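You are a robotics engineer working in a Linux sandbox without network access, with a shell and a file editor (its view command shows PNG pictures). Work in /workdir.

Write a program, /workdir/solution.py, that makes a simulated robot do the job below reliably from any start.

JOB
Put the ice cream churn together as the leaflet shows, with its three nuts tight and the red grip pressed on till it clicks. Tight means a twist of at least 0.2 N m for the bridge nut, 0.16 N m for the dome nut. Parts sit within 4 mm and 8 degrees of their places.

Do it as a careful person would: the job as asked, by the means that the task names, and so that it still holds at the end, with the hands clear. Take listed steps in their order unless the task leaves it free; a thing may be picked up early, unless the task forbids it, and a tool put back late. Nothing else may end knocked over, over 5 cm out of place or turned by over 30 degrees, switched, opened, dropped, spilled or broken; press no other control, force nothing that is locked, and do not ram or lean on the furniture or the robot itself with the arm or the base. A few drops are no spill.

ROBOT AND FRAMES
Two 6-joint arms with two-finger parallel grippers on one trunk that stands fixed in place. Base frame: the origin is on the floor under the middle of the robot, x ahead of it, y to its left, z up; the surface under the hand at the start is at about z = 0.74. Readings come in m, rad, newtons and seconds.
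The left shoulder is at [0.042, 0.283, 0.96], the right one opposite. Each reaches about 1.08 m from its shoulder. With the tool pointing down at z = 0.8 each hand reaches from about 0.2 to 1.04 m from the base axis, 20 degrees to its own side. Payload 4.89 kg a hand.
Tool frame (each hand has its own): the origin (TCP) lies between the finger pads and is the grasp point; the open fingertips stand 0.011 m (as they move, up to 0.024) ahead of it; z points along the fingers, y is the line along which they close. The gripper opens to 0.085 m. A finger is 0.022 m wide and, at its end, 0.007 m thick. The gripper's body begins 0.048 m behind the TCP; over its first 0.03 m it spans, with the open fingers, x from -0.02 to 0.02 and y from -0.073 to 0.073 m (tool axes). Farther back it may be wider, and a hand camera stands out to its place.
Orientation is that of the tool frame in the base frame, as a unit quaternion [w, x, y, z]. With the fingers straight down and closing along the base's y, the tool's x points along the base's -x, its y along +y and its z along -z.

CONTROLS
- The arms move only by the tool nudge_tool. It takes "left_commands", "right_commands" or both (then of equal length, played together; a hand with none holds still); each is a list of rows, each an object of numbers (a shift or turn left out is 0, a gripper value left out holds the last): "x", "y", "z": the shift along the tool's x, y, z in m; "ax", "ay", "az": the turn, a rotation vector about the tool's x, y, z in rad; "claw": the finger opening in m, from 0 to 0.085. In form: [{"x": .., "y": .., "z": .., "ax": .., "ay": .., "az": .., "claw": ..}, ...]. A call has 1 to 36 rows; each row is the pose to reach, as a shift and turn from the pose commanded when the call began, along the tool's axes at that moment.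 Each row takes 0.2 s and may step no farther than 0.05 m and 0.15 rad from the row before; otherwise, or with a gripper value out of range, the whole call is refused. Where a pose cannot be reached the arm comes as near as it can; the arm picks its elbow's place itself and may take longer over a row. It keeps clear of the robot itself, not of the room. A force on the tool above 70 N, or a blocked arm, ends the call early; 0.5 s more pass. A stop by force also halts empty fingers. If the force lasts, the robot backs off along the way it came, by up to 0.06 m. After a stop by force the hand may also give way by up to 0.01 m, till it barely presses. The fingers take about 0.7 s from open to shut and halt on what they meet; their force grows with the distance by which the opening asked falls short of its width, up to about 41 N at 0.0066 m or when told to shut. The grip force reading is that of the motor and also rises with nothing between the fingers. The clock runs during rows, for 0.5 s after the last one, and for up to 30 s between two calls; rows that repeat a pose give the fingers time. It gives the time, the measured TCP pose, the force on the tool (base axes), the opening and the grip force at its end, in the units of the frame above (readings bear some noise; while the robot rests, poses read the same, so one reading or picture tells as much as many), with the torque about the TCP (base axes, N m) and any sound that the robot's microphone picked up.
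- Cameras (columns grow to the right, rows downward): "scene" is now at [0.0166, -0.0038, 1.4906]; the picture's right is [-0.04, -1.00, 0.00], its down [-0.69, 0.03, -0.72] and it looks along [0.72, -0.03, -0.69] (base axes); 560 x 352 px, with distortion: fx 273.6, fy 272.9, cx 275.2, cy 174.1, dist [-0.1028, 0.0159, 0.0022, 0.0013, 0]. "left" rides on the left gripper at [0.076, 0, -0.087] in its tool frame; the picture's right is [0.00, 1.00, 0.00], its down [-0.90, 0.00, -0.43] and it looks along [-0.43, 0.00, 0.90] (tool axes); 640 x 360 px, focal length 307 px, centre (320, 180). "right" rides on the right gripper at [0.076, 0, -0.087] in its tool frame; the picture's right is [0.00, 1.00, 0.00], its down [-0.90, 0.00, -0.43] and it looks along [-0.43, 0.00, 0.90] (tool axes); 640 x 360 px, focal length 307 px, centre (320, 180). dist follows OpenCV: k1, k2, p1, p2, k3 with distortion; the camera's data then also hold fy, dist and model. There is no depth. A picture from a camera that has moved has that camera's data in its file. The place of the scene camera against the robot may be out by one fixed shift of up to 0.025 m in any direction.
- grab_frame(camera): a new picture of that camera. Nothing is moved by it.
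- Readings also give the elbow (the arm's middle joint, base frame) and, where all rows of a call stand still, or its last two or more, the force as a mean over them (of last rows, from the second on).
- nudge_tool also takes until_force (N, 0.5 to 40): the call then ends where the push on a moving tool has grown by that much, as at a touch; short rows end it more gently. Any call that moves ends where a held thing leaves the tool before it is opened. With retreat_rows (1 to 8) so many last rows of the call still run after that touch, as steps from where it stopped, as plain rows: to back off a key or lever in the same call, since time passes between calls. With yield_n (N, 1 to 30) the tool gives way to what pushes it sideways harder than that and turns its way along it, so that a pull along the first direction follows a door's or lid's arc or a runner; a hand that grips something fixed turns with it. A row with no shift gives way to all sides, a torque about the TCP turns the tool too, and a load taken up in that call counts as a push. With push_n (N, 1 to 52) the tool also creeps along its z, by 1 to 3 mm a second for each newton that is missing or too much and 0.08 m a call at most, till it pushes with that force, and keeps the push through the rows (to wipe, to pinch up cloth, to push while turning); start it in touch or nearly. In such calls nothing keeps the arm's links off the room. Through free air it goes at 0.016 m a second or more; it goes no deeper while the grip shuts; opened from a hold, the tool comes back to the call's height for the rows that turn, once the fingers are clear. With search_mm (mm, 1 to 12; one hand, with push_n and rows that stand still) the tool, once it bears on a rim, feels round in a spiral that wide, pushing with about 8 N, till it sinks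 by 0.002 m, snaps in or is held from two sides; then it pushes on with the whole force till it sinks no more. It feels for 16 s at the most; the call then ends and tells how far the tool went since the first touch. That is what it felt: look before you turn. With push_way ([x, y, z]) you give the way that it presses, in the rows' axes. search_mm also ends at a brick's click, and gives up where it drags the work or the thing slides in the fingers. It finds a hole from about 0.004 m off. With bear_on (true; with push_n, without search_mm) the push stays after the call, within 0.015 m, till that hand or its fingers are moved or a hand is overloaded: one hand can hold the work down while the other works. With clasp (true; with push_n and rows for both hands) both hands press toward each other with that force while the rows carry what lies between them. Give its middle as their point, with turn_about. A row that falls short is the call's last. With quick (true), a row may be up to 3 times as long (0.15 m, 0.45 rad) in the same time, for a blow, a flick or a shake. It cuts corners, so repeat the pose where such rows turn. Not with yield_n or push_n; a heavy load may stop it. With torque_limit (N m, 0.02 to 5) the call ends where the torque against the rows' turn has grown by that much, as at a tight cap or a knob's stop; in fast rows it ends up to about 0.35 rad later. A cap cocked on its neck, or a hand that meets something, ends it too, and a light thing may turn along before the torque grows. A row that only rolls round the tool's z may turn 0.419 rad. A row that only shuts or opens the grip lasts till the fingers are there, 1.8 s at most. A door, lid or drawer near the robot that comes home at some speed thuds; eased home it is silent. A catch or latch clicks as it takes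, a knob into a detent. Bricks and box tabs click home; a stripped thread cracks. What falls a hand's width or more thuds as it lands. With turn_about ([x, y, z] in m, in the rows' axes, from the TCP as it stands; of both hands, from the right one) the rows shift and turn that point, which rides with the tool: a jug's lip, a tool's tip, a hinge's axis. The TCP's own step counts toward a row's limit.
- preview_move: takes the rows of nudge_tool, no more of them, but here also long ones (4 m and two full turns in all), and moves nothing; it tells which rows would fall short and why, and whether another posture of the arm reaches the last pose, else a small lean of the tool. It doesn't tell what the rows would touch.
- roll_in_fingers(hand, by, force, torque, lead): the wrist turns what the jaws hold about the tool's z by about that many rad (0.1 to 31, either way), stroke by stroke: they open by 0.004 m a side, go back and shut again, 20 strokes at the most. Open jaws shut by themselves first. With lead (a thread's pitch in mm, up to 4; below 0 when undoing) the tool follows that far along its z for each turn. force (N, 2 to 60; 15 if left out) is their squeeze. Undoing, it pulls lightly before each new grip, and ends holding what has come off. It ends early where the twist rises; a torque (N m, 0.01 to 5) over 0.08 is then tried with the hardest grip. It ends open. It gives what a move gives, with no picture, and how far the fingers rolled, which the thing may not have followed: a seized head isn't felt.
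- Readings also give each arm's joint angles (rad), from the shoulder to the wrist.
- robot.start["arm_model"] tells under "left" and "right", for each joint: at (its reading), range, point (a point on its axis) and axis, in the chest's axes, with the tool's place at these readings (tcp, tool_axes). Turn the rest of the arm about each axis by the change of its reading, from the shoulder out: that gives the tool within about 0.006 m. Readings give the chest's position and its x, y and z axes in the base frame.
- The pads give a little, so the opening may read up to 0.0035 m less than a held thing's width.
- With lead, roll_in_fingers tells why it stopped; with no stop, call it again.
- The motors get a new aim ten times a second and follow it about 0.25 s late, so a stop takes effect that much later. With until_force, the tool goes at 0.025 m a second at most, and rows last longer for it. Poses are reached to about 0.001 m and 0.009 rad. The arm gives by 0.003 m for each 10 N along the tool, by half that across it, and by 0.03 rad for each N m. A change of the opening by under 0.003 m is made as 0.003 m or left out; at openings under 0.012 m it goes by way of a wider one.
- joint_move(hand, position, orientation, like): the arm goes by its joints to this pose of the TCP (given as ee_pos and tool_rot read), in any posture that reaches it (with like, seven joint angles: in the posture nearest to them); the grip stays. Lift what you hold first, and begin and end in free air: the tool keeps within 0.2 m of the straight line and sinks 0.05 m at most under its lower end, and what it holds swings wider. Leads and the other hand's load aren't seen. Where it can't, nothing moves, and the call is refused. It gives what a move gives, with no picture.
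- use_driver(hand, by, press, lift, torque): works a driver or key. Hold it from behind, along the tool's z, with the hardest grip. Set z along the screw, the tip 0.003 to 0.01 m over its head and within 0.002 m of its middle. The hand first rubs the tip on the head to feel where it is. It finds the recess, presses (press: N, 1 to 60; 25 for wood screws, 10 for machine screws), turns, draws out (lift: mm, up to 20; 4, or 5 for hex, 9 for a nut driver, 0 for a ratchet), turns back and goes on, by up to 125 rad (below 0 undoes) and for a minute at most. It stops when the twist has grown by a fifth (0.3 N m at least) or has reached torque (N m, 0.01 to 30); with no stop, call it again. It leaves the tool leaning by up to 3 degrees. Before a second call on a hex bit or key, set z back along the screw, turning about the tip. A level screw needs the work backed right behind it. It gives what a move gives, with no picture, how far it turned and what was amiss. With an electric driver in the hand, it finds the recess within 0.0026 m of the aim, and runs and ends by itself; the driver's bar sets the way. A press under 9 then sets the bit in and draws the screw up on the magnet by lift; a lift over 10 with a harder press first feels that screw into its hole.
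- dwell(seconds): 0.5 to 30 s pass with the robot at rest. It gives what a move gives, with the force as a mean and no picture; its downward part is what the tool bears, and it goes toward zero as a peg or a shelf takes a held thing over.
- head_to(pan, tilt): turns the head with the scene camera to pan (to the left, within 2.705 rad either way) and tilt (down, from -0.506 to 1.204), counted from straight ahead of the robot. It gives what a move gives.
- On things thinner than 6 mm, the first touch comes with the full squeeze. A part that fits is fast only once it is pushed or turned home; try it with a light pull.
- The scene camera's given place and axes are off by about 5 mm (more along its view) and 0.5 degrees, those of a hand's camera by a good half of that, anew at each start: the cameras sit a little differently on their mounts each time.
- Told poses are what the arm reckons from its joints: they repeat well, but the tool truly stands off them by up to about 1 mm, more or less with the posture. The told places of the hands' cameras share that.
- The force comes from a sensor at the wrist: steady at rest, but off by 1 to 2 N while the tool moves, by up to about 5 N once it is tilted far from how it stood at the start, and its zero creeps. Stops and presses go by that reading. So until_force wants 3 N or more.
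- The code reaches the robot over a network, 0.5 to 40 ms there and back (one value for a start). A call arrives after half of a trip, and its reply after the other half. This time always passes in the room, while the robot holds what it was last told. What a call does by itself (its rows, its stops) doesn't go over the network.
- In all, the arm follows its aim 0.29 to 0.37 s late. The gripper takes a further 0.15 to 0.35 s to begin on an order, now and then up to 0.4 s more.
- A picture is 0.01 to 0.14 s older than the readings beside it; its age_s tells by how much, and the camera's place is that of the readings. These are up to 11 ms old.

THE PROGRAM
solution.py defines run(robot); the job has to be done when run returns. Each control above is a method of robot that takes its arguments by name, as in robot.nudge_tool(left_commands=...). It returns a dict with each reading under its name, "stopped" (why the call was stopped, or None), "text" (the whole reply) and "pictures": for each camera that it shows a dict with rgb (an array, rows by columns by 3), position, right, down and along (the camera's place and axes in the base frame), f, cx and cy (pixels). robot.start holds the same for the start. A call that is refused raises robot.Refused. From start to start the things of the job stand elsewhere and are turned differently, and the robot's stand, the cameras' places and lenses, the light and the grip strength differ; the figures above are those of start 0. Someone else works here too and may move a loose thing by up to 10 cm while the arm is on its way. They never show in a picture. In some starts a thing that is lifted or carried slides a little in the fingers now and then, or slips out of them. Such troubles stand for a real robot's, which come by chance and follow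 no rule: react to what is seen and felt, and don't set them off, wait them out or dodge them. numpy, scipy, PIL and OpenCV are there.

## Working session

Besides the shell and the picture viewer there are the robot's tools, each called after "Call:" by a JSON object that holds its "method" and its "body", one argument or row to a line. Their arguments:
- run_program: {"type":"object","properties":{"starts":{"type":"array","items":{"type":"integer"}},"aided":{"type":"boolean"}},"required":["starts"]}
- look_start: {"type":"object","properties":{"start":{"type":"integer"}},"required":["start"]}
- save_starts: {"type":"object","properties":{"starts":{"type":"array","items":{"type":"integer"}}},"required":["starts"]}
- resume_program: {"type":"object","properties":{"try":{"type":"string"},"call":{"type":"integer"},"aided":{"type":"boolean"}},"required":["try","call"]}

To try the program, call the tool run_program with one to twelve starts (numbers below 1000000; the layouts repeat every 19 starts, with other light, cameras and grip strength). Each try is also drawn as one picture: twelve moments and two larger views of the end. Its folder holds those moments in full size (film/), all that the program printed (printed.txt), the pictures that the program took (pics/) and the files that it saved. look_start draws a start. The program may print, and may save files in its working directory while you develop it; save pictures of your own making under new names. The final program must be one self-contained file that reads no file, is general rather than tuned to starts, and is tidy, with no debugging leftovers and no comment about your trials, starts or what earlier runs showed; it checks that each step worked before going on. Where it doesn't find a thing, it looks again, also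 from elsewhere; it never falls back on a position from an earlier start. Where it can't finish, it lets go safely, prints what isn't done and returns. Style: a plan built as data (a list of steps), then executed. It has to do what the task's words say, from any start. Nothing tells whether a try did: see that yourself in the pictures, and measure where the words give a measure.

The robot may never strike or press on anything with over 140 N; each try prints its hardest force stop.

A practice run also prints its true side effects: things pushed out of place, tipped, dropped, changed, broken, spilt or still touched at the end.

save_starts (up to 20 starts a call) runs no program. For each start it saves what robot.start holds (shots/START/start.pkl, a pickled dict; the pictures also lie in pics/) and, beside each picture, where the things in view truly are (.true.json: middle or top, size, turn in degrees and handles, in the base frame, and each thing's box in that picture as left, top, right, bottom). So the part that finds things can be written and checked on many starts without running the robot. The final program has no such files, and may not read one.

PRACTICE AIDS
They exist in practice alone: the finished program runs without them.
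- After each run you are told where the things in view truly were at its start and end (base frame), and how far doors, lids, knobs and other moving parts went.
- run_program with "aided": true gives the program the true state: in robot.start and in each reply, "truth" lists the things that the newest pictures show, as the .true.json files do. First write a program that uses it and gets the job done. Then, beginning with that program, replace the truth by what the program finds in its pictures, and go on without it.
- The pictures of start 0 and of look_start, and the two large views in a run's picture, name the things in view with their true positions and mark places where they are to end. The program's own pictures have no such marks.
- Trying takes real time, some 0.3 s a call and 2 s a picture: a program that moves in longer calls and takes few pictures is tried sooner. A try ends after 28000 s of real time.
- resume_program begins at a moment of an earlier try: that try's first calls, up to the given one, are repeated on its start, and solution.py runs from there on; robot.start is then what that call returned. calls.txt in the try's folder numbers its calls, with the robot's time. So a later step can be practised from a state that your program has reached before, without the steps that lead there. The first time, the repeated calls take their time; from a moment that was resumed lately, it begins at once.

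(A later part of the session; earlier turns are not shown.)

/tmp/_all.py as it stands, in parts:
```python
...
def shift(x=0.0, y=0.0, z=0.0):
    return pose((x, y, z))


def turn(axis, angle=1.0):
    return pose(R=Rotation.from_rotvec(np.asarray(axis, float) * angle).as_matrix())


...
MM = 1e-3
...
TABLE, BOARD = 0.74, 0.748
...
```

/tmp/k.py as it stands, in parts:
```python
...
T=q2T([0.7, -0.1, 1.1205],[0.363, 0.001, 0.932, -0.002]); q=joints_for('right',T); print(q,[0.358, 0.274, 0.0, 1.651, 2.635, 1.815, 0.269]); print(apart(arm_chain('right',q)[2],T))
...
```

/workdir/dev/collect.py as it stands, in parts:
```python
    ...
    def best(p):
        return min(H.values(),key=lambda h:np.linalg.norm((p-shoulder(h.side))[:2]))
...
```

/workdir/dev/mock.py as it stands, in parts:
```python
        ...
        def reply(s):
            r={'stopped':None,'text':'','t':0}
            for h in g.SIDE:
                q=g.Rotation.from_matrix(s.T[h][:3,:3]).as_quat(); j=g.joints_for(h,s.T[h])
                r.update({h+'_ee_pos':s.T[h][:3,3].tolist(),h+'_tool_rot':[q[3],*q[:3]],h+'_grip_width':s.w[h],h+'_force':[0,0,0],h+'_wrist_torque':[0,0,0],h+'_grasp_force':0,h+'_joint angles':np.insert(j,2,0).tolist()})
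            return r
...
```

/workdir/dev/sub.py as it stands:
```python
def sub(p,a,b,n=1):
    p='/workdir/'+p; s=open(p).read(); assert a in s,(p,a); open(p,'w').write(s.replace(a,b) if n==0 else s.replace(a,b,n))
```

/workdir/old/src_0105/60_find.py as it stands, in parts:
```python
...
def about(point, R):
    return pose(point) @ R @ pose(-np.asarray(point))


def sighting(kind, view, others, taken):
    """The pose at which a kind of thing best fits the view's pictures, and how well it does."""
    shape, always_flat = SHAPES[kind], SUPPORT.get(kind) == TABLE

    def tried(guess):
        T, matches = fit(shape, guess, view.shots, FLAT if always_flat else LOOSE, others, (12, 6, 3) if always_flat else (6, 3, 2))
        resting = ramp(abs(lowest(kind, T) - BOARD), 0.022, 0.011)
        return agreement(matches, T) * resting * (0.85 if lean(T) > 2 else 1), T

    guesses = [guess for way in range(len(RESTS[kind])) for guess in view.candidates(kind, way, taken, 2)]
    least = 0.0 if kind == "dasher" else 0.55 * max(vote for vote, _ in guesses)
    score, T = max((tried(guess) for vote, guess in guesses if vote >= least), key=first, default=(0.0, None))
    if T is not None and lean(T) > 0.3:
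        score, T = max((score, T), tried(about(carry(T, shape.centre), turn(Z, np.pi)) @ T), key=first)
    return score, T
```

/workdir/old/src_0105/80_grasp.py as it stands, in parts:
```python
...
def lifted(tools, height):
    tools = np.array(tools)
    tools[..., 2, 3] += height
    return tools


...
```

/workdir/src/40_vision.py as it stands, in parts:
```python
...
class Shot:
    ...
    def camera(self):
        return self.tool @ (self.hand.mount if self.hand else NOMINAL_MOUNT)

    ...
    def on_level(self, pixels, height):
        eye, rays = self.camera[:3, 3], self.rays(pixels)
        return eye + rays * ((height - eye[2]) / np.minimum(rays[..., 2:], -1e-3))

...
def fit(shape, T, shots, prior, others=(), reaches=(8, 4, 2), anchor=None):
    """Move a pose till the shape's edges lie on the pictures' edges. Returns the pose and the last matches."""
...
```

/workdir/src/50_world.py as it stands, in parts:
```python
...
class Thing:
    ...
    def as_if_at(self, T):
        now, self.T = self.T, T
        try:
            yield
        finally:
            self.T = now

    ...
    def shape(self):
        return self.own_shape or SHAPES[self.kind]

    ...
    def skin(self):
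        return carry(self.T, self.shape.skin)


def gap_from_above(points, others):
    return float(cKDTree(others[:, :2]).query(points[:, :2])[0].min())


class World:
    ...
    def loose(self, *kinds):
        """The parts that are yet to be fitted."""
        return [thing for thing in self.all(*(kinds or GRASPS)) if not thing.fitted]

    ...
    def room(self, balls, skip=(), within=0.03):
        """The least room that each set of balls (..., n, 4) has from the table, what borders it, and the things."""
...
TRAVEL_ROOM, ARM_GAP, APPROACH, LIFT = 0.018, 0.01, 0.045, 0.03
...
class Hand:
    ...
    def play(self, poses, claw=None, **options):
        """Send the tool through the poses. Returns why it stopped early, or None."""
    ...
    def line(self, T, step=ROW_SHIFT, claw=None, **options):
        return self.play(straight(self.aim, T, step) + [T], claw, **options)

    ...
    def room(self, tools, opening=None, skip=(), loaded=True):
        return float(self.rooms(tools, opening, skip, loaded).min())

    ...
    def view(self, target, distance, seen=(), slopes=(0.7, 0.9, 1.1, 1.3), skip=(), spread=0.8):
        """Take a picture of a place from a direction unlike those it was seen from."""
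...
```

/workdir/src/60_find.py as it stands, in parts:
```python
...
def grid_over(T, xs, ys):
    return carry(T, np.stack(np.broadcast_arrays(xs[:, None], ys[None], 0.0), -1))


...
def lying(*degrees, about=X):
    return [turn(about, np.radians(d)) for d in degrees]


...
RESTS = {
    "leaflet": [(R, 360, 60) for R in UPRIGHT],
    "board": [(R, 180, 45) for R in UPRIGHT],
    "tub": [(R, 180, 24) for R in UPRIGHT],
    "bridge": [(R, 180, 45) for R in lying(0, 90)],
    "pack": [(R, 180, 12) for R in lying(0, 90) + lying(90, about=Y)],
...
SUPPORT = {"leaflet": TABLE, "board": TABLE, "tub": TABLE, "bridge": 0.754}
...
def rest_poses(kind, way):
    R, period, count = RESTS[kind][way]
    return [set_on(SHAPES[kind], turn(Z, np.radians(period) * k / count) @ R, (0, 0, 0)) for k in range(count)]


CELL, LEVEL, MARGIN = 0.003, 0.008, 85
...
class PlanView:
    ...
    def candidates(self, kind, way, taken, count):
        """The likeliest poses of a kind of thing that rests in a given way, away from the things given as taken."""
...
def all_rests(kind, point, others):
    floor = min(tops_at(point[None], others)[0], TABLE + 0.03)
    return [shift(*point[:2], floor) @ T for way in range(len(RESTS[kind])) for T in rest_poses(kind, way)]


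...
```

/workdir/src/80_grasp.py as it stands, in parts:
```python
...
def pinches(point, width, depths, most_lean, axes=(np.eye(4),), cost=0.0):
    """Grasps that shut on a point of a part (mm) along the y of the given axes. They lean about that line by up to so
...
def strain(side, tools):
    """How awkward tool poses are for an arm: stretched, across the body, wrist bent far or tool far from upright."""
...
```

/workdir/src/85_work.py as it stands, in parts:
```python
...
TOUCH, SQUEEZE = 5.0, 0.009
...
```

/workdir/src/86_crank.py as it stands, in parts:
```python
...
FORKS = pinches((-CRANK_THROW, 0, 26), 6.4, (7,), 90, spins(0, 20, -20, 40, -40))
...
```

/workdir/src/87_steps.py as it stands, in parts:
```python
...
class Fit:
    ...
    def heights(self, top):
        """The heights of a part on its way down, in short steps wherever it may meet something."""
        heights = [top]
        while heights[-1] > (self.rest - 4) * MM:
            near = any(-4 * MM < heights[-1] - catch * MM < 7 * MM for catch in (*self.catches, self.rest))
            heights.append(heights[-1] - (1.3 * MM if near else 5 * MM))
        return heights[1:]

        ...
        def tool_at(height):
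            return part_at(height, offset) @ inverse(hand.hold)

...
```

```bash
cd /workdir; sed -n 60,90p src/40_vision.py; echo ------; sed -n 92,106p src/50_world.py; echo -----; sed -n 130,202p src/60_find.py; echo -----; sed -n 1,43p src/70_survey.py; echo ----; sed -n 228,252p src/75_look.py; echo; sed -n 55,70p src/80_grasp.py; echo; sed -n 1,20p src/86_crank.py
```

```text
    @property
    def camera(self):
        return self.tool @ (self.hand.mount if self.hand else NOMINAL_MOUNT)

    def pixels(self, points):
        q = carry(inverse(self.camera), points)
        return q[..., :2] / np.maximum(q[..., 2:], 1e-3) * self.focal + self.middle

    def rays(self, pixels):
        flat = (np.asarray(pixels, float) - self.middle) / self.focal
        return unit(np.concatenate([flat, np.ones_like(flat[..., :1])], -1)) @ self.camera[:3, :3].T

    def on_level(self, pixels, height):
        eye, rays = self.camera[:3, 3], self.rays(pixels)
        return eye + rays * ((height - eye[2]) / np.minimum(rays[..., 2:], -1e-3))

    def plan(self, image, points):
        """One of this picture's images at a grid of points in space; zero where the picture doesn't show them."""
        pixels = self.pixels(points)
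        shown = self.inside(pixels) * sample(self.clear_view(), pixels)
        values = sample(image, np.clip(pixels, -1, 2000))
        return values * (shown if values.ndim == 2 else shown[..., None]).astype(np.float32)

    def clear_view(self):
        """One where the picture shows the room, zero where it shows the fingers."""
        if "clear" not in self.masks:
            self.masks["clear"] = np.ones(self.rgb.shape[:2], np.float32)
            for shape, T in self.fingers():
                self.masks["clear"] -= cv2.dilate(self.cover(shape, T), np.ones((7, 7)))
        return self.masks["clear"]

------
        spots = grid_over(self.table, np.arange(0.05, 0.42, 0.015), np.arange(-0.42, 0.53, 0.015)).reshape(-1, 3)
        spots[:, 2] = self.floor_at(spots)
        spots = spots[np.isfinite(spots[:, 2])]
        clutter = cKDTree(np.vstack([t.skin for t in self.things if t is not thing and t.kind != "board"] + list(lane))[:, :2])
        gaps = []
        for T in rests:
            skin = carry(T, thing.shape.skin)
            feet, skin = skin[skin[:, 2] < 0.012], skin[::1 + len(skin) // 40]
            flat = (self.floor_at(spots[:, None] + feet) == spots[:, 2:]).all(1)
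            gaps.append(flat * np.minimum(clutter.query(spots[:, None, :2] + skin[:, :2], distance_upper_bound=0.08)[0].min(1), 0.08))
        gaps = np.transpose(gaps)
        stretch = np.min([np.linalg.norm((spots - shoulder(side))[:, :2], axis=1) for side in SIDE], 0)
        cost = 0.5 * np.maximum(stretch, 0.65) + 0.08 * np.linalg.norm(spots - thing.centre, axis=1) - gaps.mean(1)
        chosen = []
        for i in np.argsort(cost):
-----
                window = padded(name, level_)[MARGIN + i:MARGIN + i + rows, MARGIN + j:MARGIN + j + columns]
                cv2.scaleAdd(window, float(weight), votes, votes)
            which[votes > best] = index
            best = np.maximum(best, votes)
        for shape, T in taken:
            cells = carry(inverse(self.corner) @ T, shape.skin)[:, 1::-1] / CELL
            cv2.fillConvexPoly(best, cv2.convexHull(np.round(cells).astype(np.int32)), -1)
        found = []
        for _ in range(count):
            i, j = np.unravel_index(best.argmax(), self.size)
            height = SUPPORT.get(kind, 0.745) - TABLE
            found.append((float(best[i, j]), self.corner @ shift(i * CELL, j * CELL, height) @ rest_poses(kind, way)[which[i, j]]))
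            cv2.circle(best, (int(j), int(i)), int(np.clip(SHAPES[kind].radius / 2 / CELL, 4, 10)), -1, -1)
        return found


LOOSE = stiffness((0.01, 0.01, 0.004), (0.15, 0.15, 0.3))
FLAT = stiffness((0.02, 0.02, 0.0003), (0.0005, 0.0005, 0.3))


def lowest(kind, T):
    return float(carry(T, SHAPES[kind].points)[:, 2].min())


def tops_at(points, things):
    """How high the table, or the things on it, stand at the given places."""
    eye = points.mean(0) + 3 * Z
    rays = unit(points - eye)
    depths = [depth_of(shape.solids, carry(inverse(T), eye), rays @ T[:3, :3]) for shape, T in things]
    return np.max([np.full(len(points), TABLE)] + [eye[2] + depth * rays[:, 2] for depth in depths], 0)


def plausibility(kind, T, others):
    """One for a pose at which a thing rests on what is under it, less if it is sunk into that, floats or is overturned."""
    skin = carry(T, SHAPES[kind].skin)
    clear = skin[:, 2] - tops_at(skin, others)
    return ramp(np.percentile(clear, 10), -0.0065, -0.003) * ramp(clear.min(), 0.018, 0.009) * (0.85 if lean(T) > 2 else 1)


def best_fit(kind, guesses, shots, others):
    """The pose near one of the guesses at which a resting thing fits the pictures best, after how well it does."""
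    shape, always_flat = SHAPES[kind], SUPPORT.get(kind) == TABLE

    def tried(guess):
        T, matches = fit(shape, guess, shots, FLAT if always_flat else LOOSE, others, (12, 6, 3) if always_flat else (6, 3, 2))
        return agreement(matches, T) * (1 if always_flat else plausibility(kind, T, others)), T

    score, T = max(map(tried, guesses), key=first)
    if lean(T) > 0.3:
        score, T = max((score, T), tried(about(carry(T, shape.centre), turn(Z, np.pi)) @ T), key=first)
    return score, T


def all_rests(kind, point, others):
    floor = min(tops_at(point[None], others)[0], TABLE + 0.03)
    return [shift(*point[:2], floor) @ T for way in range(len(RESTS[kind])) for T in rest_poses(kind, way)]


def sightings(kind, view, others, taken):
    """The places where a kind of thing may be, as (score, pose), the likeliest first."""
    shape, places = SHAPES[kind], []
    guesses = sorted((guess for way in range(len(RESTS[kind])) for guess in view.candidates(kind, way, taken, 2)), key=first)[::-1]
    for vote, T in guesses:
        if kind == "dasher" or vote >= 0.55 * guesses[0][0]:
            middle = carry(T, shape.centre)
            same = [group for point, group in places if np.linalg.norm((point - middle)[:2]) < 0.012]
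            if same:
                same[0].append(T)
            else:
                places.append((middle, [T] + (all_rests(kind, middle, others) if shape.radius < 0.025 and len(places) < 4 else [])))
    return sorted((best_fit(kind, group, view.shots, others) for _, group in places), key=first)[::-1] or [(0.0, np.eye(4))]


-----
# ----------------------------------------------------------------------------- looking the table over


class Survey:
    """Picks views so that every part of the table's working area is seen from several sides."""

    def __init__(self, eyes):
        world = eyes.world
        self.cells = grid_over(world.table @ shift(z=0.02), np.arange(0.02, 0.6, 0.05), np.arange(-0.55, 0.56, 0.05)).reshape(-1, 3)
        targets = grid_over(world.table, np.arange(0.05, 0.5, 0.1), np.arange(-0.5, 0.51, 0.125)).reshape(-1, 3)
        self.options = []
        for hand in eyes.hands:
            shot = Shot(eyes.robot.start["pictures"][hand.side], hand)
            batches = [hand.viewpoints(p, d, (1.1, 1.35))[0] for p in targets for d in (0.36, 0.44)]
            worth = np.concatenate([self.worth(shot, tools @ hand.mount) for tools in batches if len(tools)])
            self.options.append((hand, np.concatenate(batches), worth, np.ones(len(worth), bool)))
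        self.need = np.ones(len(self.cells), np.float32)

    def worth(self, shot, cameras):
        """How well each cell shows from each of the places of a camera."""
        offsets = self.cells - cameras[:, None, :3, 3]
        local = offsets @ cameras[:, :3, :3]
        pixels = local[..., :2] / np.maximum(local[..., 2:], 1e-3) * shot.focal + shot.middle
        shown = shot.inside(pixels, 15) * sample(shot.clear_view(), np.clip(pixels, -1, 2000))
        return np.float32(shown * ramp(np.linalg.norm(offsets, axis=-1), 0.72, 0.45) * ramp(-unit(offsets)[..., 2], 0.5, 0.8))

    def look(self):
        while True:
            gains = [np.where(usable, worth @ self.need * (1 - 0.04 * hand.effort(tools)), -1.0)
                     for hand, tools, worth, usable in self.options]
            which = int(np.argmax([gain.max(initial=-1.0) for gain in gains]))
            hand, tools, worth, usable = self.options[which]
            if not usable.any():
                raise Trouble("no new place is left to look from")
            for i in np.argsort(-gains[which])[:60]:
                if usable[i] and hand.room(tools[i], WIDE_OPEN) > 0.02:
                    usable &= np.linalg.norm(tools[:, :3, 3] - tools[i, :3, 3], axis=1) > 0.11
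                    hand.travel(tools[i], WIDE_OPEN)
                    self.need *= 1 - 0.7 * worth[i]
                    return hand.snap()
                usable[i] = False


----
            raise Trouble("the crank is not to be seen on its shaft")
        crank.T = frame(np.r_[T[:2, 3], crank.T[2, 3]], Z, T[:3, 0])
        return crank

    def sits(self, hand, thing, place, give=0.0):
        """Whether a part that was let go sits at its place, or at most so much higher. If not, it is taken to be where
        it is seen, or lost."""
        thing.T, shots, others = place, [hand.snap()], self.world.solids([thing])
        prior = stiffness((0.002, 0.002, 0.004), (0.04, 0.04, 0.05 if thing.kind in TURNS else 1e-4))
        middle = pose(thing.shape.centre)
        for highest in (give, 0.1):
            shots.append(hand.view(thing.centre, 0.13 + thing.shape.radius, shots, skip=[thing]))
            fits = [fit(thing.shape, lifted(place, rise), shots, prior, others, (6, 3, 1.5)) for rise in np.arange(0, highest + MM, 4 * MM)]
            score, T = max(((agreement(matches, T), T) for T, matches in fits), key=first)
            off = step_between(place @ middle, T @ middle)
            log("confirm", thing.kind, round(score, 2), off * 1e3)
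            thing.lost = score < SURE[thing.kind]
            if not thing.lost and np.hypot(*off[:2]) < 0.004 and -0.004 < off[2] < 0.0035 + give and np.linalg.norm(off[3:]) < 0.17:
                if thing.kind not in ("pack", "dasher"):
                    thing.T = pose(np.r_[T[:2, 3], (T if give else place)[2, 3]], place[:3, :3])
                return True
        thing.T = place if thing.lost else T
        return False



    "crank": pinches((-2, 0, 6), 25, (4, 1.5, -1), 45),
    "dome": pinches((0, 0, 6), 23, (4, 1.5, -1), 90),
    "grip": pinches((0, 0, 27), 23.4, (10, 5, 2), 90),
}
SIDE_GRASPS = {
    "pack": (pinches((0, 0, 82), 17.6, (10, 4), 90) + pinches((0, 0, 47), 17.6, (10,), 45, lying(90, about=Y), 0.5)
             + pinches((0, 0, 47), 44, (6, 3), 45, [spins(90)[0] @ turn(Y, np.pi / 2)], 0.5)
             + pinches((0, 0, 47), 46, (1, -2), 45, [spins(90)[0] @ turn(Y, np.pi / 2) @ R for R in lying(12, -12)], 3)),
    "dasher": (pinches((0, 0, 112), 10, (10,), 90, [R @ turn(X, np.pi) for R in spins(0, 45)])
               + pinches((31.5, 0, 66), 4, (7,), 45, lying(90, about=Y)) + pinches((31.5, 0, 35), 4, (7,), 45, lying(90, about=Y), 1)),
    "bridge": pinches((35, 0, 5), 33.7, (5, 3), 45, cost=2.5) + pinches((60, 0, 5), 33.7, (5, 3), 45, cost=3),
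    "crank": (pinches((-CRANK_THROW, 0, 25), 6.4, (9, 5), 45, spins(0, 30, 60, 90, 120, 150), 0.5)
              + pinches((-25, 0, 5.8), 11.6, (6, 3), 45, lying(90, -90), 0.5)
              + pinches((-2, 0, 6), 25, (4, 1.5), 45, lying(180), 0.5)),
    "grip": anyhow(39.6, 14, 22), "nut": anyhow(17.8, 12.4, 27.2), "bush": anyhow(20, 14, 25.4),
    "spacer": anyhow(10.8, 6, 21), "dome": anyhow(19.8, 6, 23),

# ----------------------------------------------------------------------------- steadying and swinging the crank

FORKS = pinches((-CRANK_THROW, 0, 26), 6.4, (7,), 90, spins(0, 20, -20, 40, -40))
FORK_OPEN, FORK_SLACK = 0.024, 0.0095


def plan_fork(hands, crank, swing=0.0, keep_off=None):
    """The handiest hand, and its poses with the fingers either side of the crank's pin as that swings by an angle."""
    arc = np.array([crank.T @ turn(Z, angle) for angle in np.linspace(0, swing, 1 + int(np.ceil(abs(swing) / 0.06)))])
    options = [(strain(hand.side, arc @ fork.at).max() + strain(hand.side, arc @ fork.at @ shift(z=-APPROACH)).max(), hand, arc @ fork.at)
               for hand in hands for fork in FORKS]
    for cost, hand, tools in sorted(options, key=first):
        if np.isinf(cost):
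            break
        if keep_off is None or gap_between(hand.balls(tools[0], joints_for(hand.side, tools[0]), FORK_OPEN), keep_off) > ARM_GAP:
            way = [tools[0] @ shift(z=-APPROACH), *tools, tools[-1] @ shift(z=-APPROACH)]
            if min(hand.room(with_halves(way), FORK_OPEN, [crank]), hand.room(tools[0], FORK_OPEN)) > FINGER_ROOM:
                return hand, tools
    return None
```

```bash
cd /workdir; cat src/87_steps.py
```

```text
# ----------------------------------------------------------------------------- the kinds of step

HOVER, PECKS = 0.014, 10


@dataclass(frozen=True)
class FindThings:
    name: str

    def do(self, eyes):
        eyes.survey()


@dataclass(frozen=True)
class Secure:
    """Where a round part lies so that it could roll off the table, try to move it to a safe place."""
    name: str
    kinds: tuple

    def do(self, eyes):
        world, tub = eyes.world, eyes.world.all("tub")[0]

        def is_safe(T, from_edge=0.12):
            return abs(wrap(lean(T), np.pi)) < 0.8 or carry(inverse(world.table), T[:3, 3])[0] > from_edge

        for thing in world.loose(*self.kinds):
            if (thing.lost or not is_safe(thing.T, 0.085)) and thing.fetched < 3:
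                thing.fetched += 1
                clear_away(eyes, thing, tub_lane(tub, tub_place(world, tub)), is_safe)


@dataclass(frozen=True)
class DrawTub:
    """Slide the tub to within handy reach, then measure it and the cameras from close by."""
    name: str

    def do(self, eyes):
        world, tub = eyes.world, eyes.world.all("tub")[0]
        goal = tub_place(world, tub)
        if apart(goal, tub.T)[0] > 0.02:
            lane = tub_lane(tub, goal)
            for thing in world.loose():
                if gap_from_above(thing.skin, lane) < 0.01 and not clear_away(eyes, thing, lane):
                    raise Trouble(f"the {thing.kind} is in the tub's way")
            self.tow(eyes, tub, goal)
        eyes.measure_tub()

    def tow(self, eyes, tub, goal):
        shots = eyes.locate(tub)
        tub.margin = 0
        goal = pose(goal[:3, 3], tub.T[:3, :3])
        move = plan_move(eyes.hands, tub, goal[None], 0.0, towing_grasps(tub, goal[:3, 3] - tub.T[:3, 3]))
        if not move:
            raise Trouble("no grasp on the tub is in reach")
        hand = move.hand
        grip(tub, move, shots)
        try:
            stopped = hand.line(moved(hand.aim, (goal[:3, 3] - tub.T[:3, 3]) * (1, 1, 0)), 0.008)
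            log("towed", stopped, hand.force)
        finally:
            let_go(hand, move.grasp.width + 0.016)
        if stopped:
            raise Trouble(f"the tub does not slide: {stopped}")


class Hole:
    """Where a hole may be, given the spots that were tried: offsets along x, along y and round the part's rim."""

    def __init__(self, random, sight, keyed):
        """The hole is least surely placed along the camera's line of sight."""
        errors = random.normal(size=(1500, 3)) * (1, 1, 0.7 * bool(keyed)) + random.normal(size=(1500, 1)) * sight * (1.5, 1.5, 0)
        self.spots = errors * random.choice((0.7, 1.2, 2.0), (1500, 1)) * MM
        self.odds = np.ones(len(self.spots))

    def chances(self, tried):
        return np.exp(-(cdist(np.reshape(tried, (-1, 3)), self.spots) / (1.0 * MM)) ** 3)

    def missed(self, spot):
        self.odds *= 1 - 0.9 * self.chances(spot)[0]

    def likeliest(self):
        return self.spots[(self.chances(self.spots) @ self.odds).argmax()]


def look_from_both_sides(hand, hover, point):
    """Two pictures of a place from either side of the hover pose, with the hand turned as it is there."""
    camera, shots = hover @ hand.mount, []
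    for side in (1, -1):
        tools = [moved(hover, point - carry(camera, (side * aside, down, distance)))
                 for distance in np.arange(0.14, 0.36, 0.02) for aside in (0.055, 0.035) for down in (0.0, -0.03, 0.03)]
        tool = next((T for T in tools if np.isfinite(strain(hand.side, T)) and hand.room(T) > 0.012), None)
        if tool is not None:
            hand.travel(tool)
            shots.append(hand.snap())
    hand.travel(hover)
    return shots if len(shots) == 2 else shots + [hand.snap()]


@dataclass(frozen=True)
class Fit:
    """Put a part at one of its places on a seat. On its way down it may catch at the given heights (mm) over that place.
    It comes to rest at `rest`, or up to `give` higher; from under `drop` it slides home by itself. One that must be
    turned right to go in is keyed at that radius."""
    name: str
    kind: str
    seat: str
    places: tuple
    catches: tuple
    rest: float = 0.0
    give: float = 0.0
    drop: float = 0.0
    keyed: float = 0.0
    over_shaft: bool = False
    threaded: bool = False

    def do(self, eyes):
        thing, move = self.fetch(eyes)
        hand, seat = move.hand, eyes.world.all(self.seat)[0]
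        within = inverse(seat.T) @ move.goal
        sight = unit(move.goal[:3, 3] - (move.goal @ move.grasp.at @ hand.mount)[:3, 3])
        holes = {catch: Hole(hand.random, sight, self.keyed) for catch in self.catches}
        eyes.world.sounds.clear()
        for _ in range(4):
            goal, mouth = self.line_up(eyes, hand, within)
            if self.lower(hand, goal, mouth, holes):
                break
            hand.go(straight(hand.aim, lifted(hand.aim, goal[2, 3] + self.catches[0] * MM + HOVER - thing.T[2, 3]), 0.006))
        else:
            raise Trouble(f"the {self.kind} does not go into its place")
        let_go(hand, move.grasp.width + 0.007)
        middle = pose(thing.shape.centre)
        thing.home = seat.T @ min(self.places, key=lambda T: apart(T @ middle, within @ middle)[0])
        thing.fitted = eyes.sits(hand, thing, lifted(thing.home, self.rest * MM), self.give * MM)
        if not thing.fitted:
            raise Trouble(f"the {self.kind} does not sit in its place")

    def plan(self, hands, thing):
        world = hands[0].world
        seat, taken = world.all(self.seat)[0], [other.T for other in world.all(self.kind) if other.fitted]
        places = [seat.T @ place for place in self.places if all(apart(T, seat.T @ place)[0] > 0.02 for T in taken)]
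        goals = np.concatenate([place @ likenesses(self.kind) for place in places])
        return plan_move(hands, thing, goals, self.catches[0] * MM + HOVER, GRASPS[self.kind])

    def plan_regrasp(self, hands, thing):
        """A move after which a part can be fitted, even if it ends a little off; else one that lays it down otherwise or
        in the open."""
        def fits_from(T):
            for off in (shift(0.01, 0.005) @ about(T[:3, 3], turn(Z, 0.05)), shift(0.003, -0.005) @ about(T[:3, 3], turn(Z, -0.05))):
                with thing.as_if_at(off @ T):
                    if not self.plan(hands, thing):
                        return False
            return True

        return plan_aside(hands, thing, fits_from) or plan_aside(hands, thing, lambda T: not alike(self.kind, T, thing.T))

    def make_room(self, eyes, thing):
        """Clear away what keeps the hands from a part: the thing that alone does so, else the nearest."""
        def frees(other, T):
            with other.as_if_at(T):
                return bool(self.plan(eyes.hands, thing) or plan_aside(eyes.hands, thing, lambda T: True))

        others = sorted(((gap_from_above(other.skin, thing.skin), other) for other in eyes.world.loose() if other is not thing), key=first)
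        return (any(frees(other, lifted(other.T, -1)) and clear_away(eyes, other, thing.skin, functools.partial(frees, other))
                    for gap, other in others if gap < 0.3)
                or any(clear_away(eyes, other, thing.skin) for gap, other in others if gap < 0.1))

    def fetch(self, eyes):
        """Take a part in a grasp with which it can be fitted. Where there is none, lay it down anew or make room."""
        hands = eyes.hands
        loose = sorted(eyes.world.loose(self.kind) or [eyes.hunt(self.kind)], key=lambda t: (not t.lost, t.fetched, lean(t.T)))
        thing = next((thing for thing in loose if len(loose) == 1 or thing.lost or self.plan(hands, thing)), loose[0])
        thing.fetched += 1
        for _ in range(5):
            shots = eyes.locate(thing)
            thing.margin = 0
            if move := self.plan(hands, thing):
                log("move", move.hand.side, move.grasp.cost, [round(np.degrees(angle_between((T @ move.grasp.at)[:3, 2], -Z))) for T in (move.start, move.goal)])
                take(thing, move, shots)
                return thing, move
            if move := self.plan_regrasp(hands, thing):
                put_aside(thing, move, shots)
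            elif not self.make_room(eyes, thing):
                break
        raise Trouble(f"no grasp on the {self.kind} was found")

    def line_up(self, eyes, hand, within):
        """Measure the held part and its seat. Returns the part's goal and the place where it first meets the work."""
        thing, seat = hand.load, eyes.world.all(self.seat)[0]
        goal, entry = seat.T @ within, self.catches[0] * MM
        shots = look_from_both_sides(hand, lifted(goal @ inverse(hand.hold), entry + HOVER), goal[:3, 3] + 0.8 * entry * Z)
        check_hold(hand, shots)
        for shot in shots:
            shot.screens = [(thing.shape, shot.tool @ hand.hold)]
        eyes.remeasure(seat, shots, [thing])
        goal = seat.T @ within
        goal = frame(goal[:3, 3], goal[:3, 2] if self.seat == "crank" else Z * np.sign(goal[2, 2]), goal[:3, 0])
        mouth = goal[:3, 3]
        if self.over_shaft:
            dasher = eyes.world.all("dasher")[0]
            eyes.remeasure(dasher, shots, [thing])
            mouth = carry(dasher.T, (0, 0, SHAFT_TOP * MM))
        if hand.room([lifted(goal @ inverse(hand.hold), rise) for rise in (0, entry / 2, entry)], loaded=False) < -1.5 * MM:
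            raise Trouble(f"the {self.kind} has slid too far in the fingers")
        return goal, mouth

    def heights(self, top):
        """The heights of a part on its way down, in short steps wherever it may meet something."""
        heights = [top]
        while heights[-1] > (self.rest - 4) * MM:
            near = any(-4 * MM < heights[-1] - catch * MM < 7 * MM for catch in (*self.catches, self.rest))
            heights.append(heights[-1] - (1.3 * MM if near else 5 * MM))
        return heights[1:]

    def lower(self, hand, goal, mouth, holes):
        """Bring a held part down on its place. Where it catches, lift it a little and try close by. A nut sinks so little
        onto its thread that it first feels for the stud's top, off centre."""
        thing, entry, rim = hand.load, self.catches[0] * MM, (self.keyed or 1e9) * MM
        offset = 3.5 * MM * self.threaded * unit(hand.aim[:3, 1] * (1, 1, 0))
        top, highest = entry + 5 * MM, -np.inf
        seated = max(self.drop, self.rest + self.give + np.clip((self.catches[-1] - self.rest - self.give) / 2, 2.5, 4)) * MM

        def part_at(height, offset):
            toward_mouth = (mouth - goal[:3, 3]) * ramp(height, entry - 0.032, entry - 0.022)
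            return nudged(goal, np.r_[toward_mouth[:2] + offset[:2], height, 0, 0, offset[2] / rim])

        def tool_at(height):
            return part_at(height, offset) @ inverse(hand.hold)

        hand.line(tool_at(entry + HOVER), 0.01)
        for peck in range(PECKS):
            hand.line(tool_at(top), 0.003, until_force=TOUCH)
            stopped = hand.play([tool_at(height) for height in self.heights(top)], until_force=TOUCH)
            log("peck", stopped, round((thing.T[2, 3] - goal[2, 3]) * 1e3, 1), step_between(part_at(thing.T[2, 3] - goal[2, 3], np.zeros(3)), thing.T) * 1e3, hand.force)
            check_hold(hand, [hand.snap()], gain=1.15)
            height = thing.T[2, 3] - goal[2, 3]
            miss, highest = step_between(part_at(height, np.zeros(3)), thing.T), max(highest, height)
            sunk = not self.threaded or height < highest - 0.5 * (entry - self.rest * MM)
            if sunk and height < seated and np.linalg.norm(miss[3:5]) < 0.1:
                return True
            hole = holes[min(self.catches, key=lambda catch: abs(catch * MM - height))]
            hole.missed((*miss[:2], miss[5] * self.keyed * MM))
            offset = np.zeros(3) if self.threaded and not peck else hole.likeliest()
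            top = max(height, highest * self.threaded) + 3 * MM
            hand.play([lifted(hand.aim, top - height)])
        return False


def straight_down_on(hands, thing, height, opening):
    """For each hand that has one, handiest first: a pose straight down with the fingertips at a height over a part."""
    tip = carry(thing.T, (0, 0, height))
    tools = np.array([moved(turn(Z, yaw) @ DOWN, tip + tip_ahead(opening) * Z) for yaw in np.arange(24) * np.pi / 12])
    options = [(cost, hand, tool) for hand in hands
               for cost, tool in zip(strain(hand.side, tools) + strain(hand.side, lifted(tools, APPROACH)), tools)]
    found = {}
    for cost, hand, tool in sorted(options, key=first):
        if np.isfinite(cost) and hand not in found and hand.room([lifted(tool, up) for up in (0, 0.02, APPROACH)], opening, [thing]) > 0:
            found[hand] = tool
    if not found:
        raise Trouble(f"no hand gets straight down on the {thing.kind}")
    return list(found.items())


def next_to_fasten(world, kind):
    return next(thing for thing in world.all(kind) if thing.fitted and not thing.fast)


def is_home(eyes, hand, thing):
    """Whether a part that was being fastened is seen at its final place."""
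    home = eyes.sits(hand, thing, thing.home)
    if thing.lost:
        thing.fitted = False
        raise Setback(f"the {thing.kind} has come off")
    return home


@dataclass(frozen=True)
class Tighten:
    """Screw a nut home with the given twist (N m). The fingertips come to a height (mm) over its foot. For a nut on the
    shaft, the other hand keeps the crank from turning along."""
    name: str
    kind: str
    twist: float
    height: float
    on_shaft: bool = False

    def do(self, eyes):
        thing, opening = next_to_fasten(eyes.world, self.kind), GRASPS[self.kind][0].width + 0.012
        screwers = straight_down_on(eyes.hands, thing, self.height * MM, opening)
        (hand, tool), steadied = screwers[0], contextlib.nullcontext()
        if self.on_shaft:
            crank = eyes.measure_crank()
            swing, hand, tool, fork = plan_steadying(crank, screwers)
            log("steady", swing, hand.side, fork[:3, 2])
            if swing:
                swing_crank(eyes, crank, swing)
            steadied = pin_forked(hand.other, fork)
        with steadied:
            tight = self.screw(eyes, hand, tool, thing, opening)
        thing.fast = is_home(eyes, hand, thing) and tight
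        if not thing.fast:
            raise Trouble(f"the {self.kind} did not come tight")

    def screw(self, eyes, hand, tool, thing, opening):
        hand.travel(lifted(tool, APPROACH), opening)
        before = thing.T
        if eyes.remeasure(thing, look_from_both_sides(hand, hand.aim, thing.centre)) < 0.8 * SURE[self.kind]:
            return False
        tool = moved(tool, (thing.T[:3, 3] - before[:3, 3]) * (1, 1, 0))
        hand.line(lifted(tool, 0.02), 0.006)
        try:
            if hand.line(tool, 0.003, until_force=TOUCH):
                raise Trouble(f"the fingers do not get round the {self.kind}")
            for _ in range(5):
                reply = hand.robot.roll_in_fingers(hand=hand.side, by=14, force=30, torque=self.twist, lead=1.0)
                hand.take_reply(reply)
                log("rolled", extras(reply), step_between(tool, hand.tool) * 1e3, hand.force)
                if reply["stopped"]:
                    break
        finally:
            let_go(hand, opening)
        return "torque asked" in (reply["stopped"] or "")


@dataclass(frozen=True)
class SwingAcross:
    """Swing the crank till it stands square to the bridge."""
    name: str

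    def do(self, eyes):
        crank, bridge = eyes.measure_crank(), eyes.world.all("bridge")[0]
        for _ in range(4):
            off = wrap(heading(bridge.T) + np.pi / 2 - heading(crank.T), np.pi)
            if abs(off) < 0.045:
                return
            swing_crank(eyes, crank, off + np.sign(off) * 0.025)
        raise Trouble("the crank does not stay across the bridge")


@dataclass(frozen=True)
class Press:
    """Press a part home with the shut fingers, with one force (N) after another, till it clicks."""
    name: str
    kind: str
    forces: tuple

    def do(self, eyes):
        thing = next_to_fasten(eyes.world, self.kind)
        hand, tool = straight_down_on(eyes.hands, thing, thing.shape.points[:, 2].max(), 0.0)[0]

        def clicked():
            return any("snap" in sound or "click" in sound for sound in eyes.world.sounds)

        hand.travel(lifted(tool, APPROACH), 0.0)
        touched = hand.line(lifted(tool, 0.008), 0.006, until_force=TOUCH) or hand.line(lifted(tool, -0.012), 0.0013, until_force=TOUCH)
        log("touched", touched, step_between(tool, hand.tool) * 1e3)
        for force in self.forces:
            if touched and not clicked():
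                hand.play([hand.aim] * 12, push_n=force)
                log("pressed", force, step_between(tool, hand.tool) * 1e3, hand.force, extras(hand.reply))
        hand.line(lifted(tool, APPROACH), 0.01)
        thing.fast = is_home(eyes, hand, thing) and clicked()
        if not thing.fast:
            raise Trouble(f"the {self.kind} did not click home")
```

```bash
cd /workdir; cp -r src old/src_021; cat > /tmp/tidy.py <<'EOF'
exec(open('/workdir/dev/sub.py').read())
sub('src/40_vision.py','''    def on_level(self, pixels, height):
        eye, rays = self.camera[:3, 3], self.rays(pixels)
        return eye + rays * ((height - eye[2]) / np.minimum(rays[..., 2:], -1e-3))

''','')
sub('src/50_world.py','''            gaps.append(flat * np.minimum(clutter.query(spots[:, None, :2] + skin[:, :2], distance_upper_bound=0.08)[0].min(1), 0.08))
''','''            nearest = clutter.query(spots[:, None, :2] + skin[:, :2], distance_upper_bound=0.08)[0].min(1)
            gaps.append(flat * np.minimum(nearest, 0.08))
''')
sub('src/60_find.py','''            height = SUPPORT.get(kind, 0.745) - TABLE
            found.append((float(best[i, j]), self.corner @ shift(i * CELL, j * CELL, height) @ rest_poses(kind, way)[which[i, j]]))
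''','''            spot = self.corner @ shift(i * CELL, j * CELL, SUPPORT.get(kind, 0.745) - TABLE)
            found.append((float(best[i, j]), spot @ rest_poses(kind, way)[which[i, j]]))
''')
sub('src/60_find.py','''    guesses = sorted((guess for way in range(len(RESTS[kind])) for guess in view.candidates(kind, way, taken, 2)), key=first)[::-1]
''','''    guesses = [guess for way in range(len(RESTS[kind])) for guess in view.candidates(kind, way, taken, 2)]
    guesses = sorted(guesses, key=first)[::-1]
''')
sub('src/60_find.py','''                places.append((middle, [T] + (all_rests(kind, middle, others) if shape.radius < 0.025 and len(places) < 4 else [])))
''','''                thorough = shape.radius < 0.025 and len(places) < 4
                places.append((middle, [T] + (all_rests(kind, middle, others) if thorough else [])))
''')
sub('src/70_survey.py','''        self.cells = grid_over(world.table @ shift(z=0.02), np.arange(0.02, 0.6, 0.05), np.arange(-0.55, 0.56, 0.05)).reshape(-1, 3)
''','''        cells = grid_over(world.table @ shift(z=0.02), np.arange(0.02, 0.6, 0.05), np.arange(-0.55, 0.56, 0.05))
        self.cells = cells.reshape(-1, 3)
''')
sub('src/75_look.py','''            fits = [fit(thing.shape, lifted(place, rise), shots, prior, others, (6, 3, 1.5)) for rise in np.arange(0, highest + MM, 4 * MM)]
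''','''            fits = [fit(thing.shape, lifted(place, rise), shots, prior, others, (6, 3, 1.5))
                    for rise in np.arange(0, highest + MM, 4 * MM)]
''')
sub('src/75_look.py','''            if not thing.lost and np.hypot(*off[:2]) < 0.004 and -0.004 < off[2] < 0.0035 + give and np.linalg.norm(off[3:]) < 0.17:
''','''            near = np.hypot(*off[:2]) < 0.004 and -0.004 < off[2] < 0.0035 + give and np.linalg.norm(off[3:]) < 0.17
            if near and not thing.lost:
''')
sub('src/80_grasp.py','''               + pinches((31.5, 0, 66), 4, (7,), 45, lying(90, about=Y)) + pinches((31.5, 0, 35), 4, (7,), 45, lying(90, about=Y), 1)),
''','''               + pinches((31.5, 0, 66), 4, (7,), 45, lying(90, about=Y))
               + pinches((31.5, 0, 35), 4, (7,), 45, lying(90, about=Y), 1)),
''')
sub('src/86_crank.py','''    options = [(strain(hand.side, arc @ fork.at).max() + strain(hand.side, arc @ fork.at @ shift(z=-APPROACH)).max(), hand, arc @ fork.at)
               for hand in hands for fork in FORKS]
''','''    options = [(strain(hand.side, tools).max() + strain(hand.side, tools @ shift(z=-APPROACH)).max(), hand, tools)
               for hand in hands for tools in (arc @ fork.at for fork in FORKS)]
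''')
sub('src/87_steps.py','''            for off in (shift(0.01, 0.005) @ about(T[:3, 3], turn(Z, 0.05)), shift(0.003, -0.005) @ about(T[:3, 3], turn(Z, -0.05))):
                with thing.as_if_at(off @ T):
''','''            for x, y, yaw in ((0.01, 0.005, 0.05), (0.003, -0.005, -0.05)):
                with thing.as_if_at(shift(x, y) @ about(T[:3, 3], turn(Z, yaw)) @ T):
''')
sub('src/87_steps.py','''        others = sorted(((gap_from_above(other.skin, thing.skin), other) for other in eyes.world.loose() if other is not thing), key=first)
''','''        others = [(gap_from_above(other.skin, thing.skin), other) for other in eyes.world.loose() if other is not thing]
        others.sort(key=first)
''')
sub('src/87_steps.py','''        if np.isfinite(cost) and hand not in found and hand.room([lifted(tool, up) for up in (0, 0.02, APPROACH)], opening, [thing]) > 0:
            found[hand] = tool
''','''        way = [lifted(tool, rise) for rise in (0, 0.02, APPROACH)]
        if np.isfinite(cost) and hand not in found and hand.room(way, opening, [thing]) > 0:
            found[hand] = tool
''')
sub('src/87_steps.py','''        touched = hand.line(lifted(tool, 0.008), 0.006, until_force=TOUCH) or hand.line(lifted(tool, -0.012), 0.0013, until_force=TOUCH)
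''','''        touched = (hand.line(lifted(tool, 0.008), 0.006, until_force=TOUCH)
                   or hand.line(lifted(tool, -0.012), 0.0013, until_force=TOUCH))
''')
sub('src/87_steps.py','''            stopped = hand.play([tool_at(height) for height in self.heights(top)], until_force=TOUCH)
            log("peck", stopped, round''','''            hand.play([tool_at(height) for height in self.heights(top)], until_force=TOUCH)
            log("peck", hand.reply["stopped"], round''')
EOF
python3 /tmp/tidy.py; python3 dev/final.py; cat src/50_world.py | sed -n 108,381p
```

```text
2515 lines; over 130: 0 over 120: 45
            if gaps[i].max() > 0.02 and all(np.linalg.norm(spots[i] - spots[k]) > 0.09 for k in chosen):
                chosen.append(i)
        return [[moved(T, spots[i]) for T, gap in zip(rests, gaps[i]) if gap > 0.02] for i in chosen[:8]]


# ----------------------------------------------------------------------------- moving a hand

ROW_SHIFT, ROW_TURN, CALL_ROWS = 0.045, 0.135, 36
TRAVEL_ROOM, ARM_GAP, APPROACH, LIFT = 0.018, 0.01, 0.045, 0.03


def straight(A, B, step=ROW_SHIFT, spin=ROW_TURN):
    distance, angle = apart(A, B)
    count = max(1, int(np.ceil(max(distance / step, angle / spin))))
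    return [blend(A, B, (i + 1) / count) for i in range(count)]


def with_halves(poses):
    return np.array([T for A, B in zip(poses, poses[1:]) for T in (blend(A, B, 0.5), B)])


@functools.cache
def facings(slope):
    """Camera orientations that look down at the given slope, from all sides and at all rolls."""
    angles = np.arange(12) * np.pi / 6
    return np.array([frame(0, -np.cos(slope) * level(bearing) - np.sin(slope) * Z, level(bearing + np.pi / 2)) @ turn(Z, roll)
                     for bearing in angles + slope for roll in angles])


def read_pose(reply, side):
    w, x, y, z = reply[side + "_tool_rot"]
    return pose(reply[side + "_ee_pos"], Rotation.from_quat([x, y, z, w]).as_matrix())


class Hand:
    """One arm: where it is told to be (aim), where it is (tool), and what it holds (load, at `hold` in tool axes)."""

    def __init__(self, robot, side, world):
        self.robot, self.side, self.world = robot, side, world
        self.reply = robot.start
        self.mount = NOMINAL_MOUNT
        self.other, self.stays = None, False
        self.load = self.hold = self.held_width = None
        self.aim = self.tool
        self.random = np.random.default_rng(0)

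    @property
    def tool(self):
        return read_pose(self.reply, self.side)

    @property
    def opening(self):
        return float(np.clip(self.reply[self.side + "_grip_width"], 0, WIDE_OPEN))

    @property
    def force(self):
        return np.array(self.reply[self.side + "_force"])

    @property
    def joints(self):
        return np.delete(self.reply[self.side + "_joint angles"], 2)

    def take_reply(self, reply, aim=None):
        """Take in new readings. The aim, which cannot be read, is kept near the tool."""
        self.reply = reply
        self.world.sounds.append(reply.get("heard") or "")
        on_track = aim is not None and np.less(apart(aim, self.tool), (0.002, 0.02)).all()
        self.aim = blend(aim, self.tool, 0.25) if on_track else self.tool
        if self.load:
            thing = self.load
            thing.T = self.tool @ self.hold
            if self.opening < max(0.4 * self.held_width, self.held_width - 6 * MM):
                self.load, thing.lost = None, True
                thing.T = lifted(thing.T, TABLE - lowest(thing.kind, thing.T))
                log("LOST", extras(reply))
                raise Trouble(f"the {thing.kind} has slipped out of the fingers")

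    def play(self, poses, claw=None, **options):
        """Send the tool through the poses. Returns why it stopped early, or None."""
        poses = list(poses)
        while poses:
            poses[:1] = straight(self.aim, poses[0], 1.05 * ROW_SHIFT, 1.05 * ROW_TURN)
            steps = [inverse(self.aim) @ T for T in poses[:CALL_ROWS]]
            count = next((i for i, D in enumerate(steps) if i and np.linalg.norm(rotvec(D)) > 2.8), len(steps))
            rows = [dict(zip(("x", "y", "z", "ax", "ay", "az"), np.r_[D[:3, 3], rotvec(D)].tolist())) for D in steps[:count]]
            if claw is not None:
                rows = [dict(row, claw=float(np.clip(claw, 0, WIDE_OPEN))) for row in rows]
            reply = self.robot.nudge_tool(**{self.side + "_commands": rows}, **options)
            tool, aim = read_pose(reply, self.side), poses[count - 1]
            if reply["stopped"]:
                aim = pose(tool[:3, 3], min(poses[:count], key=lambda T: apart(T, tool))[:3, :3])
            self.take_reply(reply, None if "push_n" in options else aim)
            if reply["stopped"]:
                return reply["stopped"]
            if "push_n" not in options and apart(tool, aim)[0] > 0.02:
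                raise Trouble(f"the {self.side} hand fell short of its goal")
            poses = poses[count:]
        return None

    def line(self, T, step=ROW_SHIFT, claw=None, **options):
        return self.play(straight(self.aim, T, step) + [T], claw, **options)

    def set_fingers(self, opening):
        return self.play([self.aim] * 2, claw=opening)

    def snap(self):
        return Shot(self.robot.grab_frame(camera=self.side)["pictures"][self.side], self, self.opening)

    def balls(self, tool, q, opening=None):
        gripper = gripper_balls(round((self.opening if opening is None else opening) / MM))
        return np.vstack([placed(tool, gripper), arm_balls(self.side, q)])

    def rooms(self, tools, opening=None, skip=(), loaded=True):
        """The room that arm, gripper and load have along a run of tool poses; below zero if the arm can't follow it."""
        tools = np.reshape(tools, (-1, 4, 4))
        joints = joints_for(self.side, tools)
        if not np.isfinite(joints).all() or np.abs(np.diff(joints, axis=0)).max(initial=0) > 0.8:
            return np.full(len(tools), -1.0)
        balls = np.array([self.balls(T, q, opening) for T, q in zip(tools, joints)])
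        if self.load and loaded:
            skin = np.column_stack([carry(self.hold, self.load.shape.skin), np.full(len(self.load.shape.skin), MM)])
            balls = np.concatenate([balls, [placed(T, skin) for T in tools]], 1)
        rooms = self.world.room(balls, (*skip, self.load))
        return np.minimum(rooms, self.gaps_to_other(balls)) if self.other.stays else rooms

    def room(self, tools, opening=None, skip=(), loaded=True):
        return float(self.rooms(tools, opening, skip, loaded).min())

    @contextlib.contextmanager
    def staying(self):
        """Meanwhile this arm is not moved out of the way, and the other has to keep clear of it."""
        self.stays = True
        try:
            yield
        finally:
            self.stays = False

    def gaps_to_other(self, ball_sets):
        theirs = self.other.balls(self.other.tool, self.other.joints)
        return [gap_between(balls, theirs) for balls in ball_sets]

    def leg(self, A, B, by_joints, step):
        """Poses from A to B; the wrist turns as its joints allow."""
        qa, qb = joints_for(self.side, [A, B])
        if not np.isfinite(qa).all():
            qa = self.joints
        count = 1
        while True:
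            shares = (np.arange(count) + 1) / count
            poses = [arm_chain(self.side, qa + s * (qb - qa))[2] for s in shares]
            if not by_joints:
                poses = [pose(A[:3, 3] + s * (B[:3, 3] - A[:3, 3]), T[:3, :3]) for s, T in zip(shares, poses)]
            worst = max(max(d / step, a / ROW_TURN) for d, a in map(apart, [A] + poses, poses))
            if worst <= 1:
                return poses
            count = max(count + 1, int(count * worst))

    def raised(self, T, height):
        """A pose over T, drawn toward the shoulder as far as needed to be within reach."""
        inward = unit((shoulder(self.side) - T[:3, 3]) * (1, 1, 0))
        for pull in np.arange(0, 0.3, 0.02):
            via = moved(T, max(0.0, height - T[2, 3]) * Z + pull * inward)
            if reachable(self.side, via):
                return via
        return T

    def detours(self, goal):
        yield []
        for height in (0.9, 0.97, 1.04, 1.12, 1.2):
            up, over = self.raised(self.aim, height), self.raised(goal, height)
            yield from ([up], [over], [up, over])
        for _ in range(80):
            vias = [moved(T, self.random.normal((0, 0, 0.1), (0.07, 0.07, 0.06))) for T in (self.aim, goal)]
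            if reachable(self.side, vias).all():
                yield vias

    def route(self, goal, opening=None, step=ROW_SHIFT):
        """A way to the goal that has ample room, but for its ends where these are cramped; else None."""
        ends = [(T[:3, 3], self.room(T, opening) - MM) for T in (self.aim, goal)]
        known = {}

        def is_clear(tools):
            wanted = [max(room, -0.02) + 0.25 * np.linalg.norm(tools[:, :3, 3] - end, axis=1) for end, room in ends]
            return (self.rooms(tools, opening) > np.minimum(np.min(wanted, 0), TRAVEL_ROOM)).all()

        def clear_leg(A, B):
            key = A.tobytes() + B.tobytes()
            if key not in known:
                legs = (self.leg(A, B, by_joints, step) for by_joints in (False, True))
                known[key] = next((leg for leg in legs if is_clear(with_halves([A] + leg))), None)
            return known[key]

        for vias in self.detours(goal):
            stops = [self.aim, *vias, goal]
            if all(clear_leg(A, B) for A, B in zip(stops, stops[1:])):
                legs = [clear_leg(A, B) for A, B in zip(stops, stops[1:])]
                return [T for leg in legs for T in leg + leg[-1:]]
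        return None

    def way_up(self, room=4 * MM, most=0.14):
        """Poses straight up, till the hand and its load have so much room from all that they stand in or over."""
        tools = (lifted(self.aim, rise) for rise in np.arange(LIFT, most, 0.01))
        clear = next((tool for tool in tools if self.room(tool) > room), self.raised(self.aim, self.aim[2, 3] + LIFT))
        return straight(self.aim, clear, 0.006)

    def travel(self, goal, claw=None):
        """Go to a pose by a free way, with the other arm out of it."""
        if not reachable(self.side, goal):
            raise Trouble(f"the {self.side} hand can't reach there")
        way = goal, max(claw or 0.0, self.opening), 0.03 if self.load else ROW_SHIFT
        poses = self.route(*way)
        if not poses and self.room(self.aim) < TRAVEL_ROOM:
            self.go(self.way_up(TRAVEL_ROOM, 0.3), until_force=12)
            poses = self.route(*way)
        if not poses:
            raise Trouble(f"the {self.side} hand finds no free way")
        if not self.other.stays:
            swept = np.vstack([self.balls(T, joints_for(self.side, T)) for T in poses[::-2]])
            if self.gaps_to_other([swept])[0] < 0.06:
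                self.other.park(swept)
        self.go(poses, claw)

    def go(self, poses, claw=None, **options):
        stopped = self.play(poses, claw, **options)
        if stopped:
            raise Trouble(f"the {self.side} hand was stopped on its way: {stopped}")
        if apart(self.tool, poses[-1])[0] > 0.01:
            raise Trouble(f"the {self.side} hand fell short of its goal")

    def park(self, keep_off=None):
        """Draw the hand back and up, and as far aside as it takes to keep off the given balls."""
        def gap(T):
            return 0.0 if keep_off is None else min(0.08, gap_between(self.balls(T, joints_for(self.side, T)), keep_off))

        side = SIDE[self.side]
        places = [about(shoulder(self.side), turn(Z, side * swing)) @ frame((0.43, 0.3 * side, height), -Z, -X)
                  for swing in (0, 0.35, 0.7, 1.05, 1.4) for height in (1.15, 1.32)]
        with self.other.staying():
            place = max((T for T in places if self.room(T) > 0.02), key=gap, default=self.aim)
            if apart(self.tool, place)[0] > 0.02:
                self.travel(place)

    def viewpoints(self, target, distance, slopes):
        """Reachable tool poses from which the camera faces the target, with their lines of sight."""
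        cameras = np.concatenate([facings(slope) for slope in slopes])
        sights = -cameras[:, :3, 2]
        cameras[:, :3, 3] = target + distance * sights
        tools = cameras @ inverse(self.mount)
        good = reachable(self.side, tools)
        return tools[good], sights[good]

    def effort(self, tools):
        """How much joint travel, and how much reaching across the body, the poses take."""
        q = joints_for(self.side, tools)
        return np.abs(q - self.joints) @ (1.0, 1.0, 0.5, 0.4, 0.4, 0.25) + 25 * np.maximum(0, q[..., 0] - 0.6)

    def view(self, target, distance, seen=(), slopes=(0.7, 0.9, 1.1, 1.3), skip=(), spread=0.8):
        """Take a picture of a place from a direction unlike those it was seen from."""
        for extra in (0.0, 0.04, 0.09, 0.16, 0.25):
            tools, sights = self.viewpoints(target, distance + extra, slopes)
            if not len(tools):
                continue
            cost = self.effort(tools) + 2 * np.abs(np.arcsin(sights[:, 2]) - 1.0)
            for shot in seen:
                cost += 12 * np.maximum(0, spread - np.arccos(np.clip(sights @ unit(shot.camera[:3, 3] - target), -1, 1)))
            for shape, T in self.world.solids(skip):
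                cost += 6 * (depth_of(shape.solids, carry(inverse(T), target), sights @ T[:3, :3]) < distance)
            for i in np.argsort(cost)[:60]:
                if cost[i] < cost.min() + 2 + 20 * extra and self.room(tools[i], WIDE_OPEN) > 0.022:
                    self.travel(tools[i], WIDE_OPEN)
                    return self.snap()
        raise NoView(f"the {self.side} hand finds no place to look from")
```

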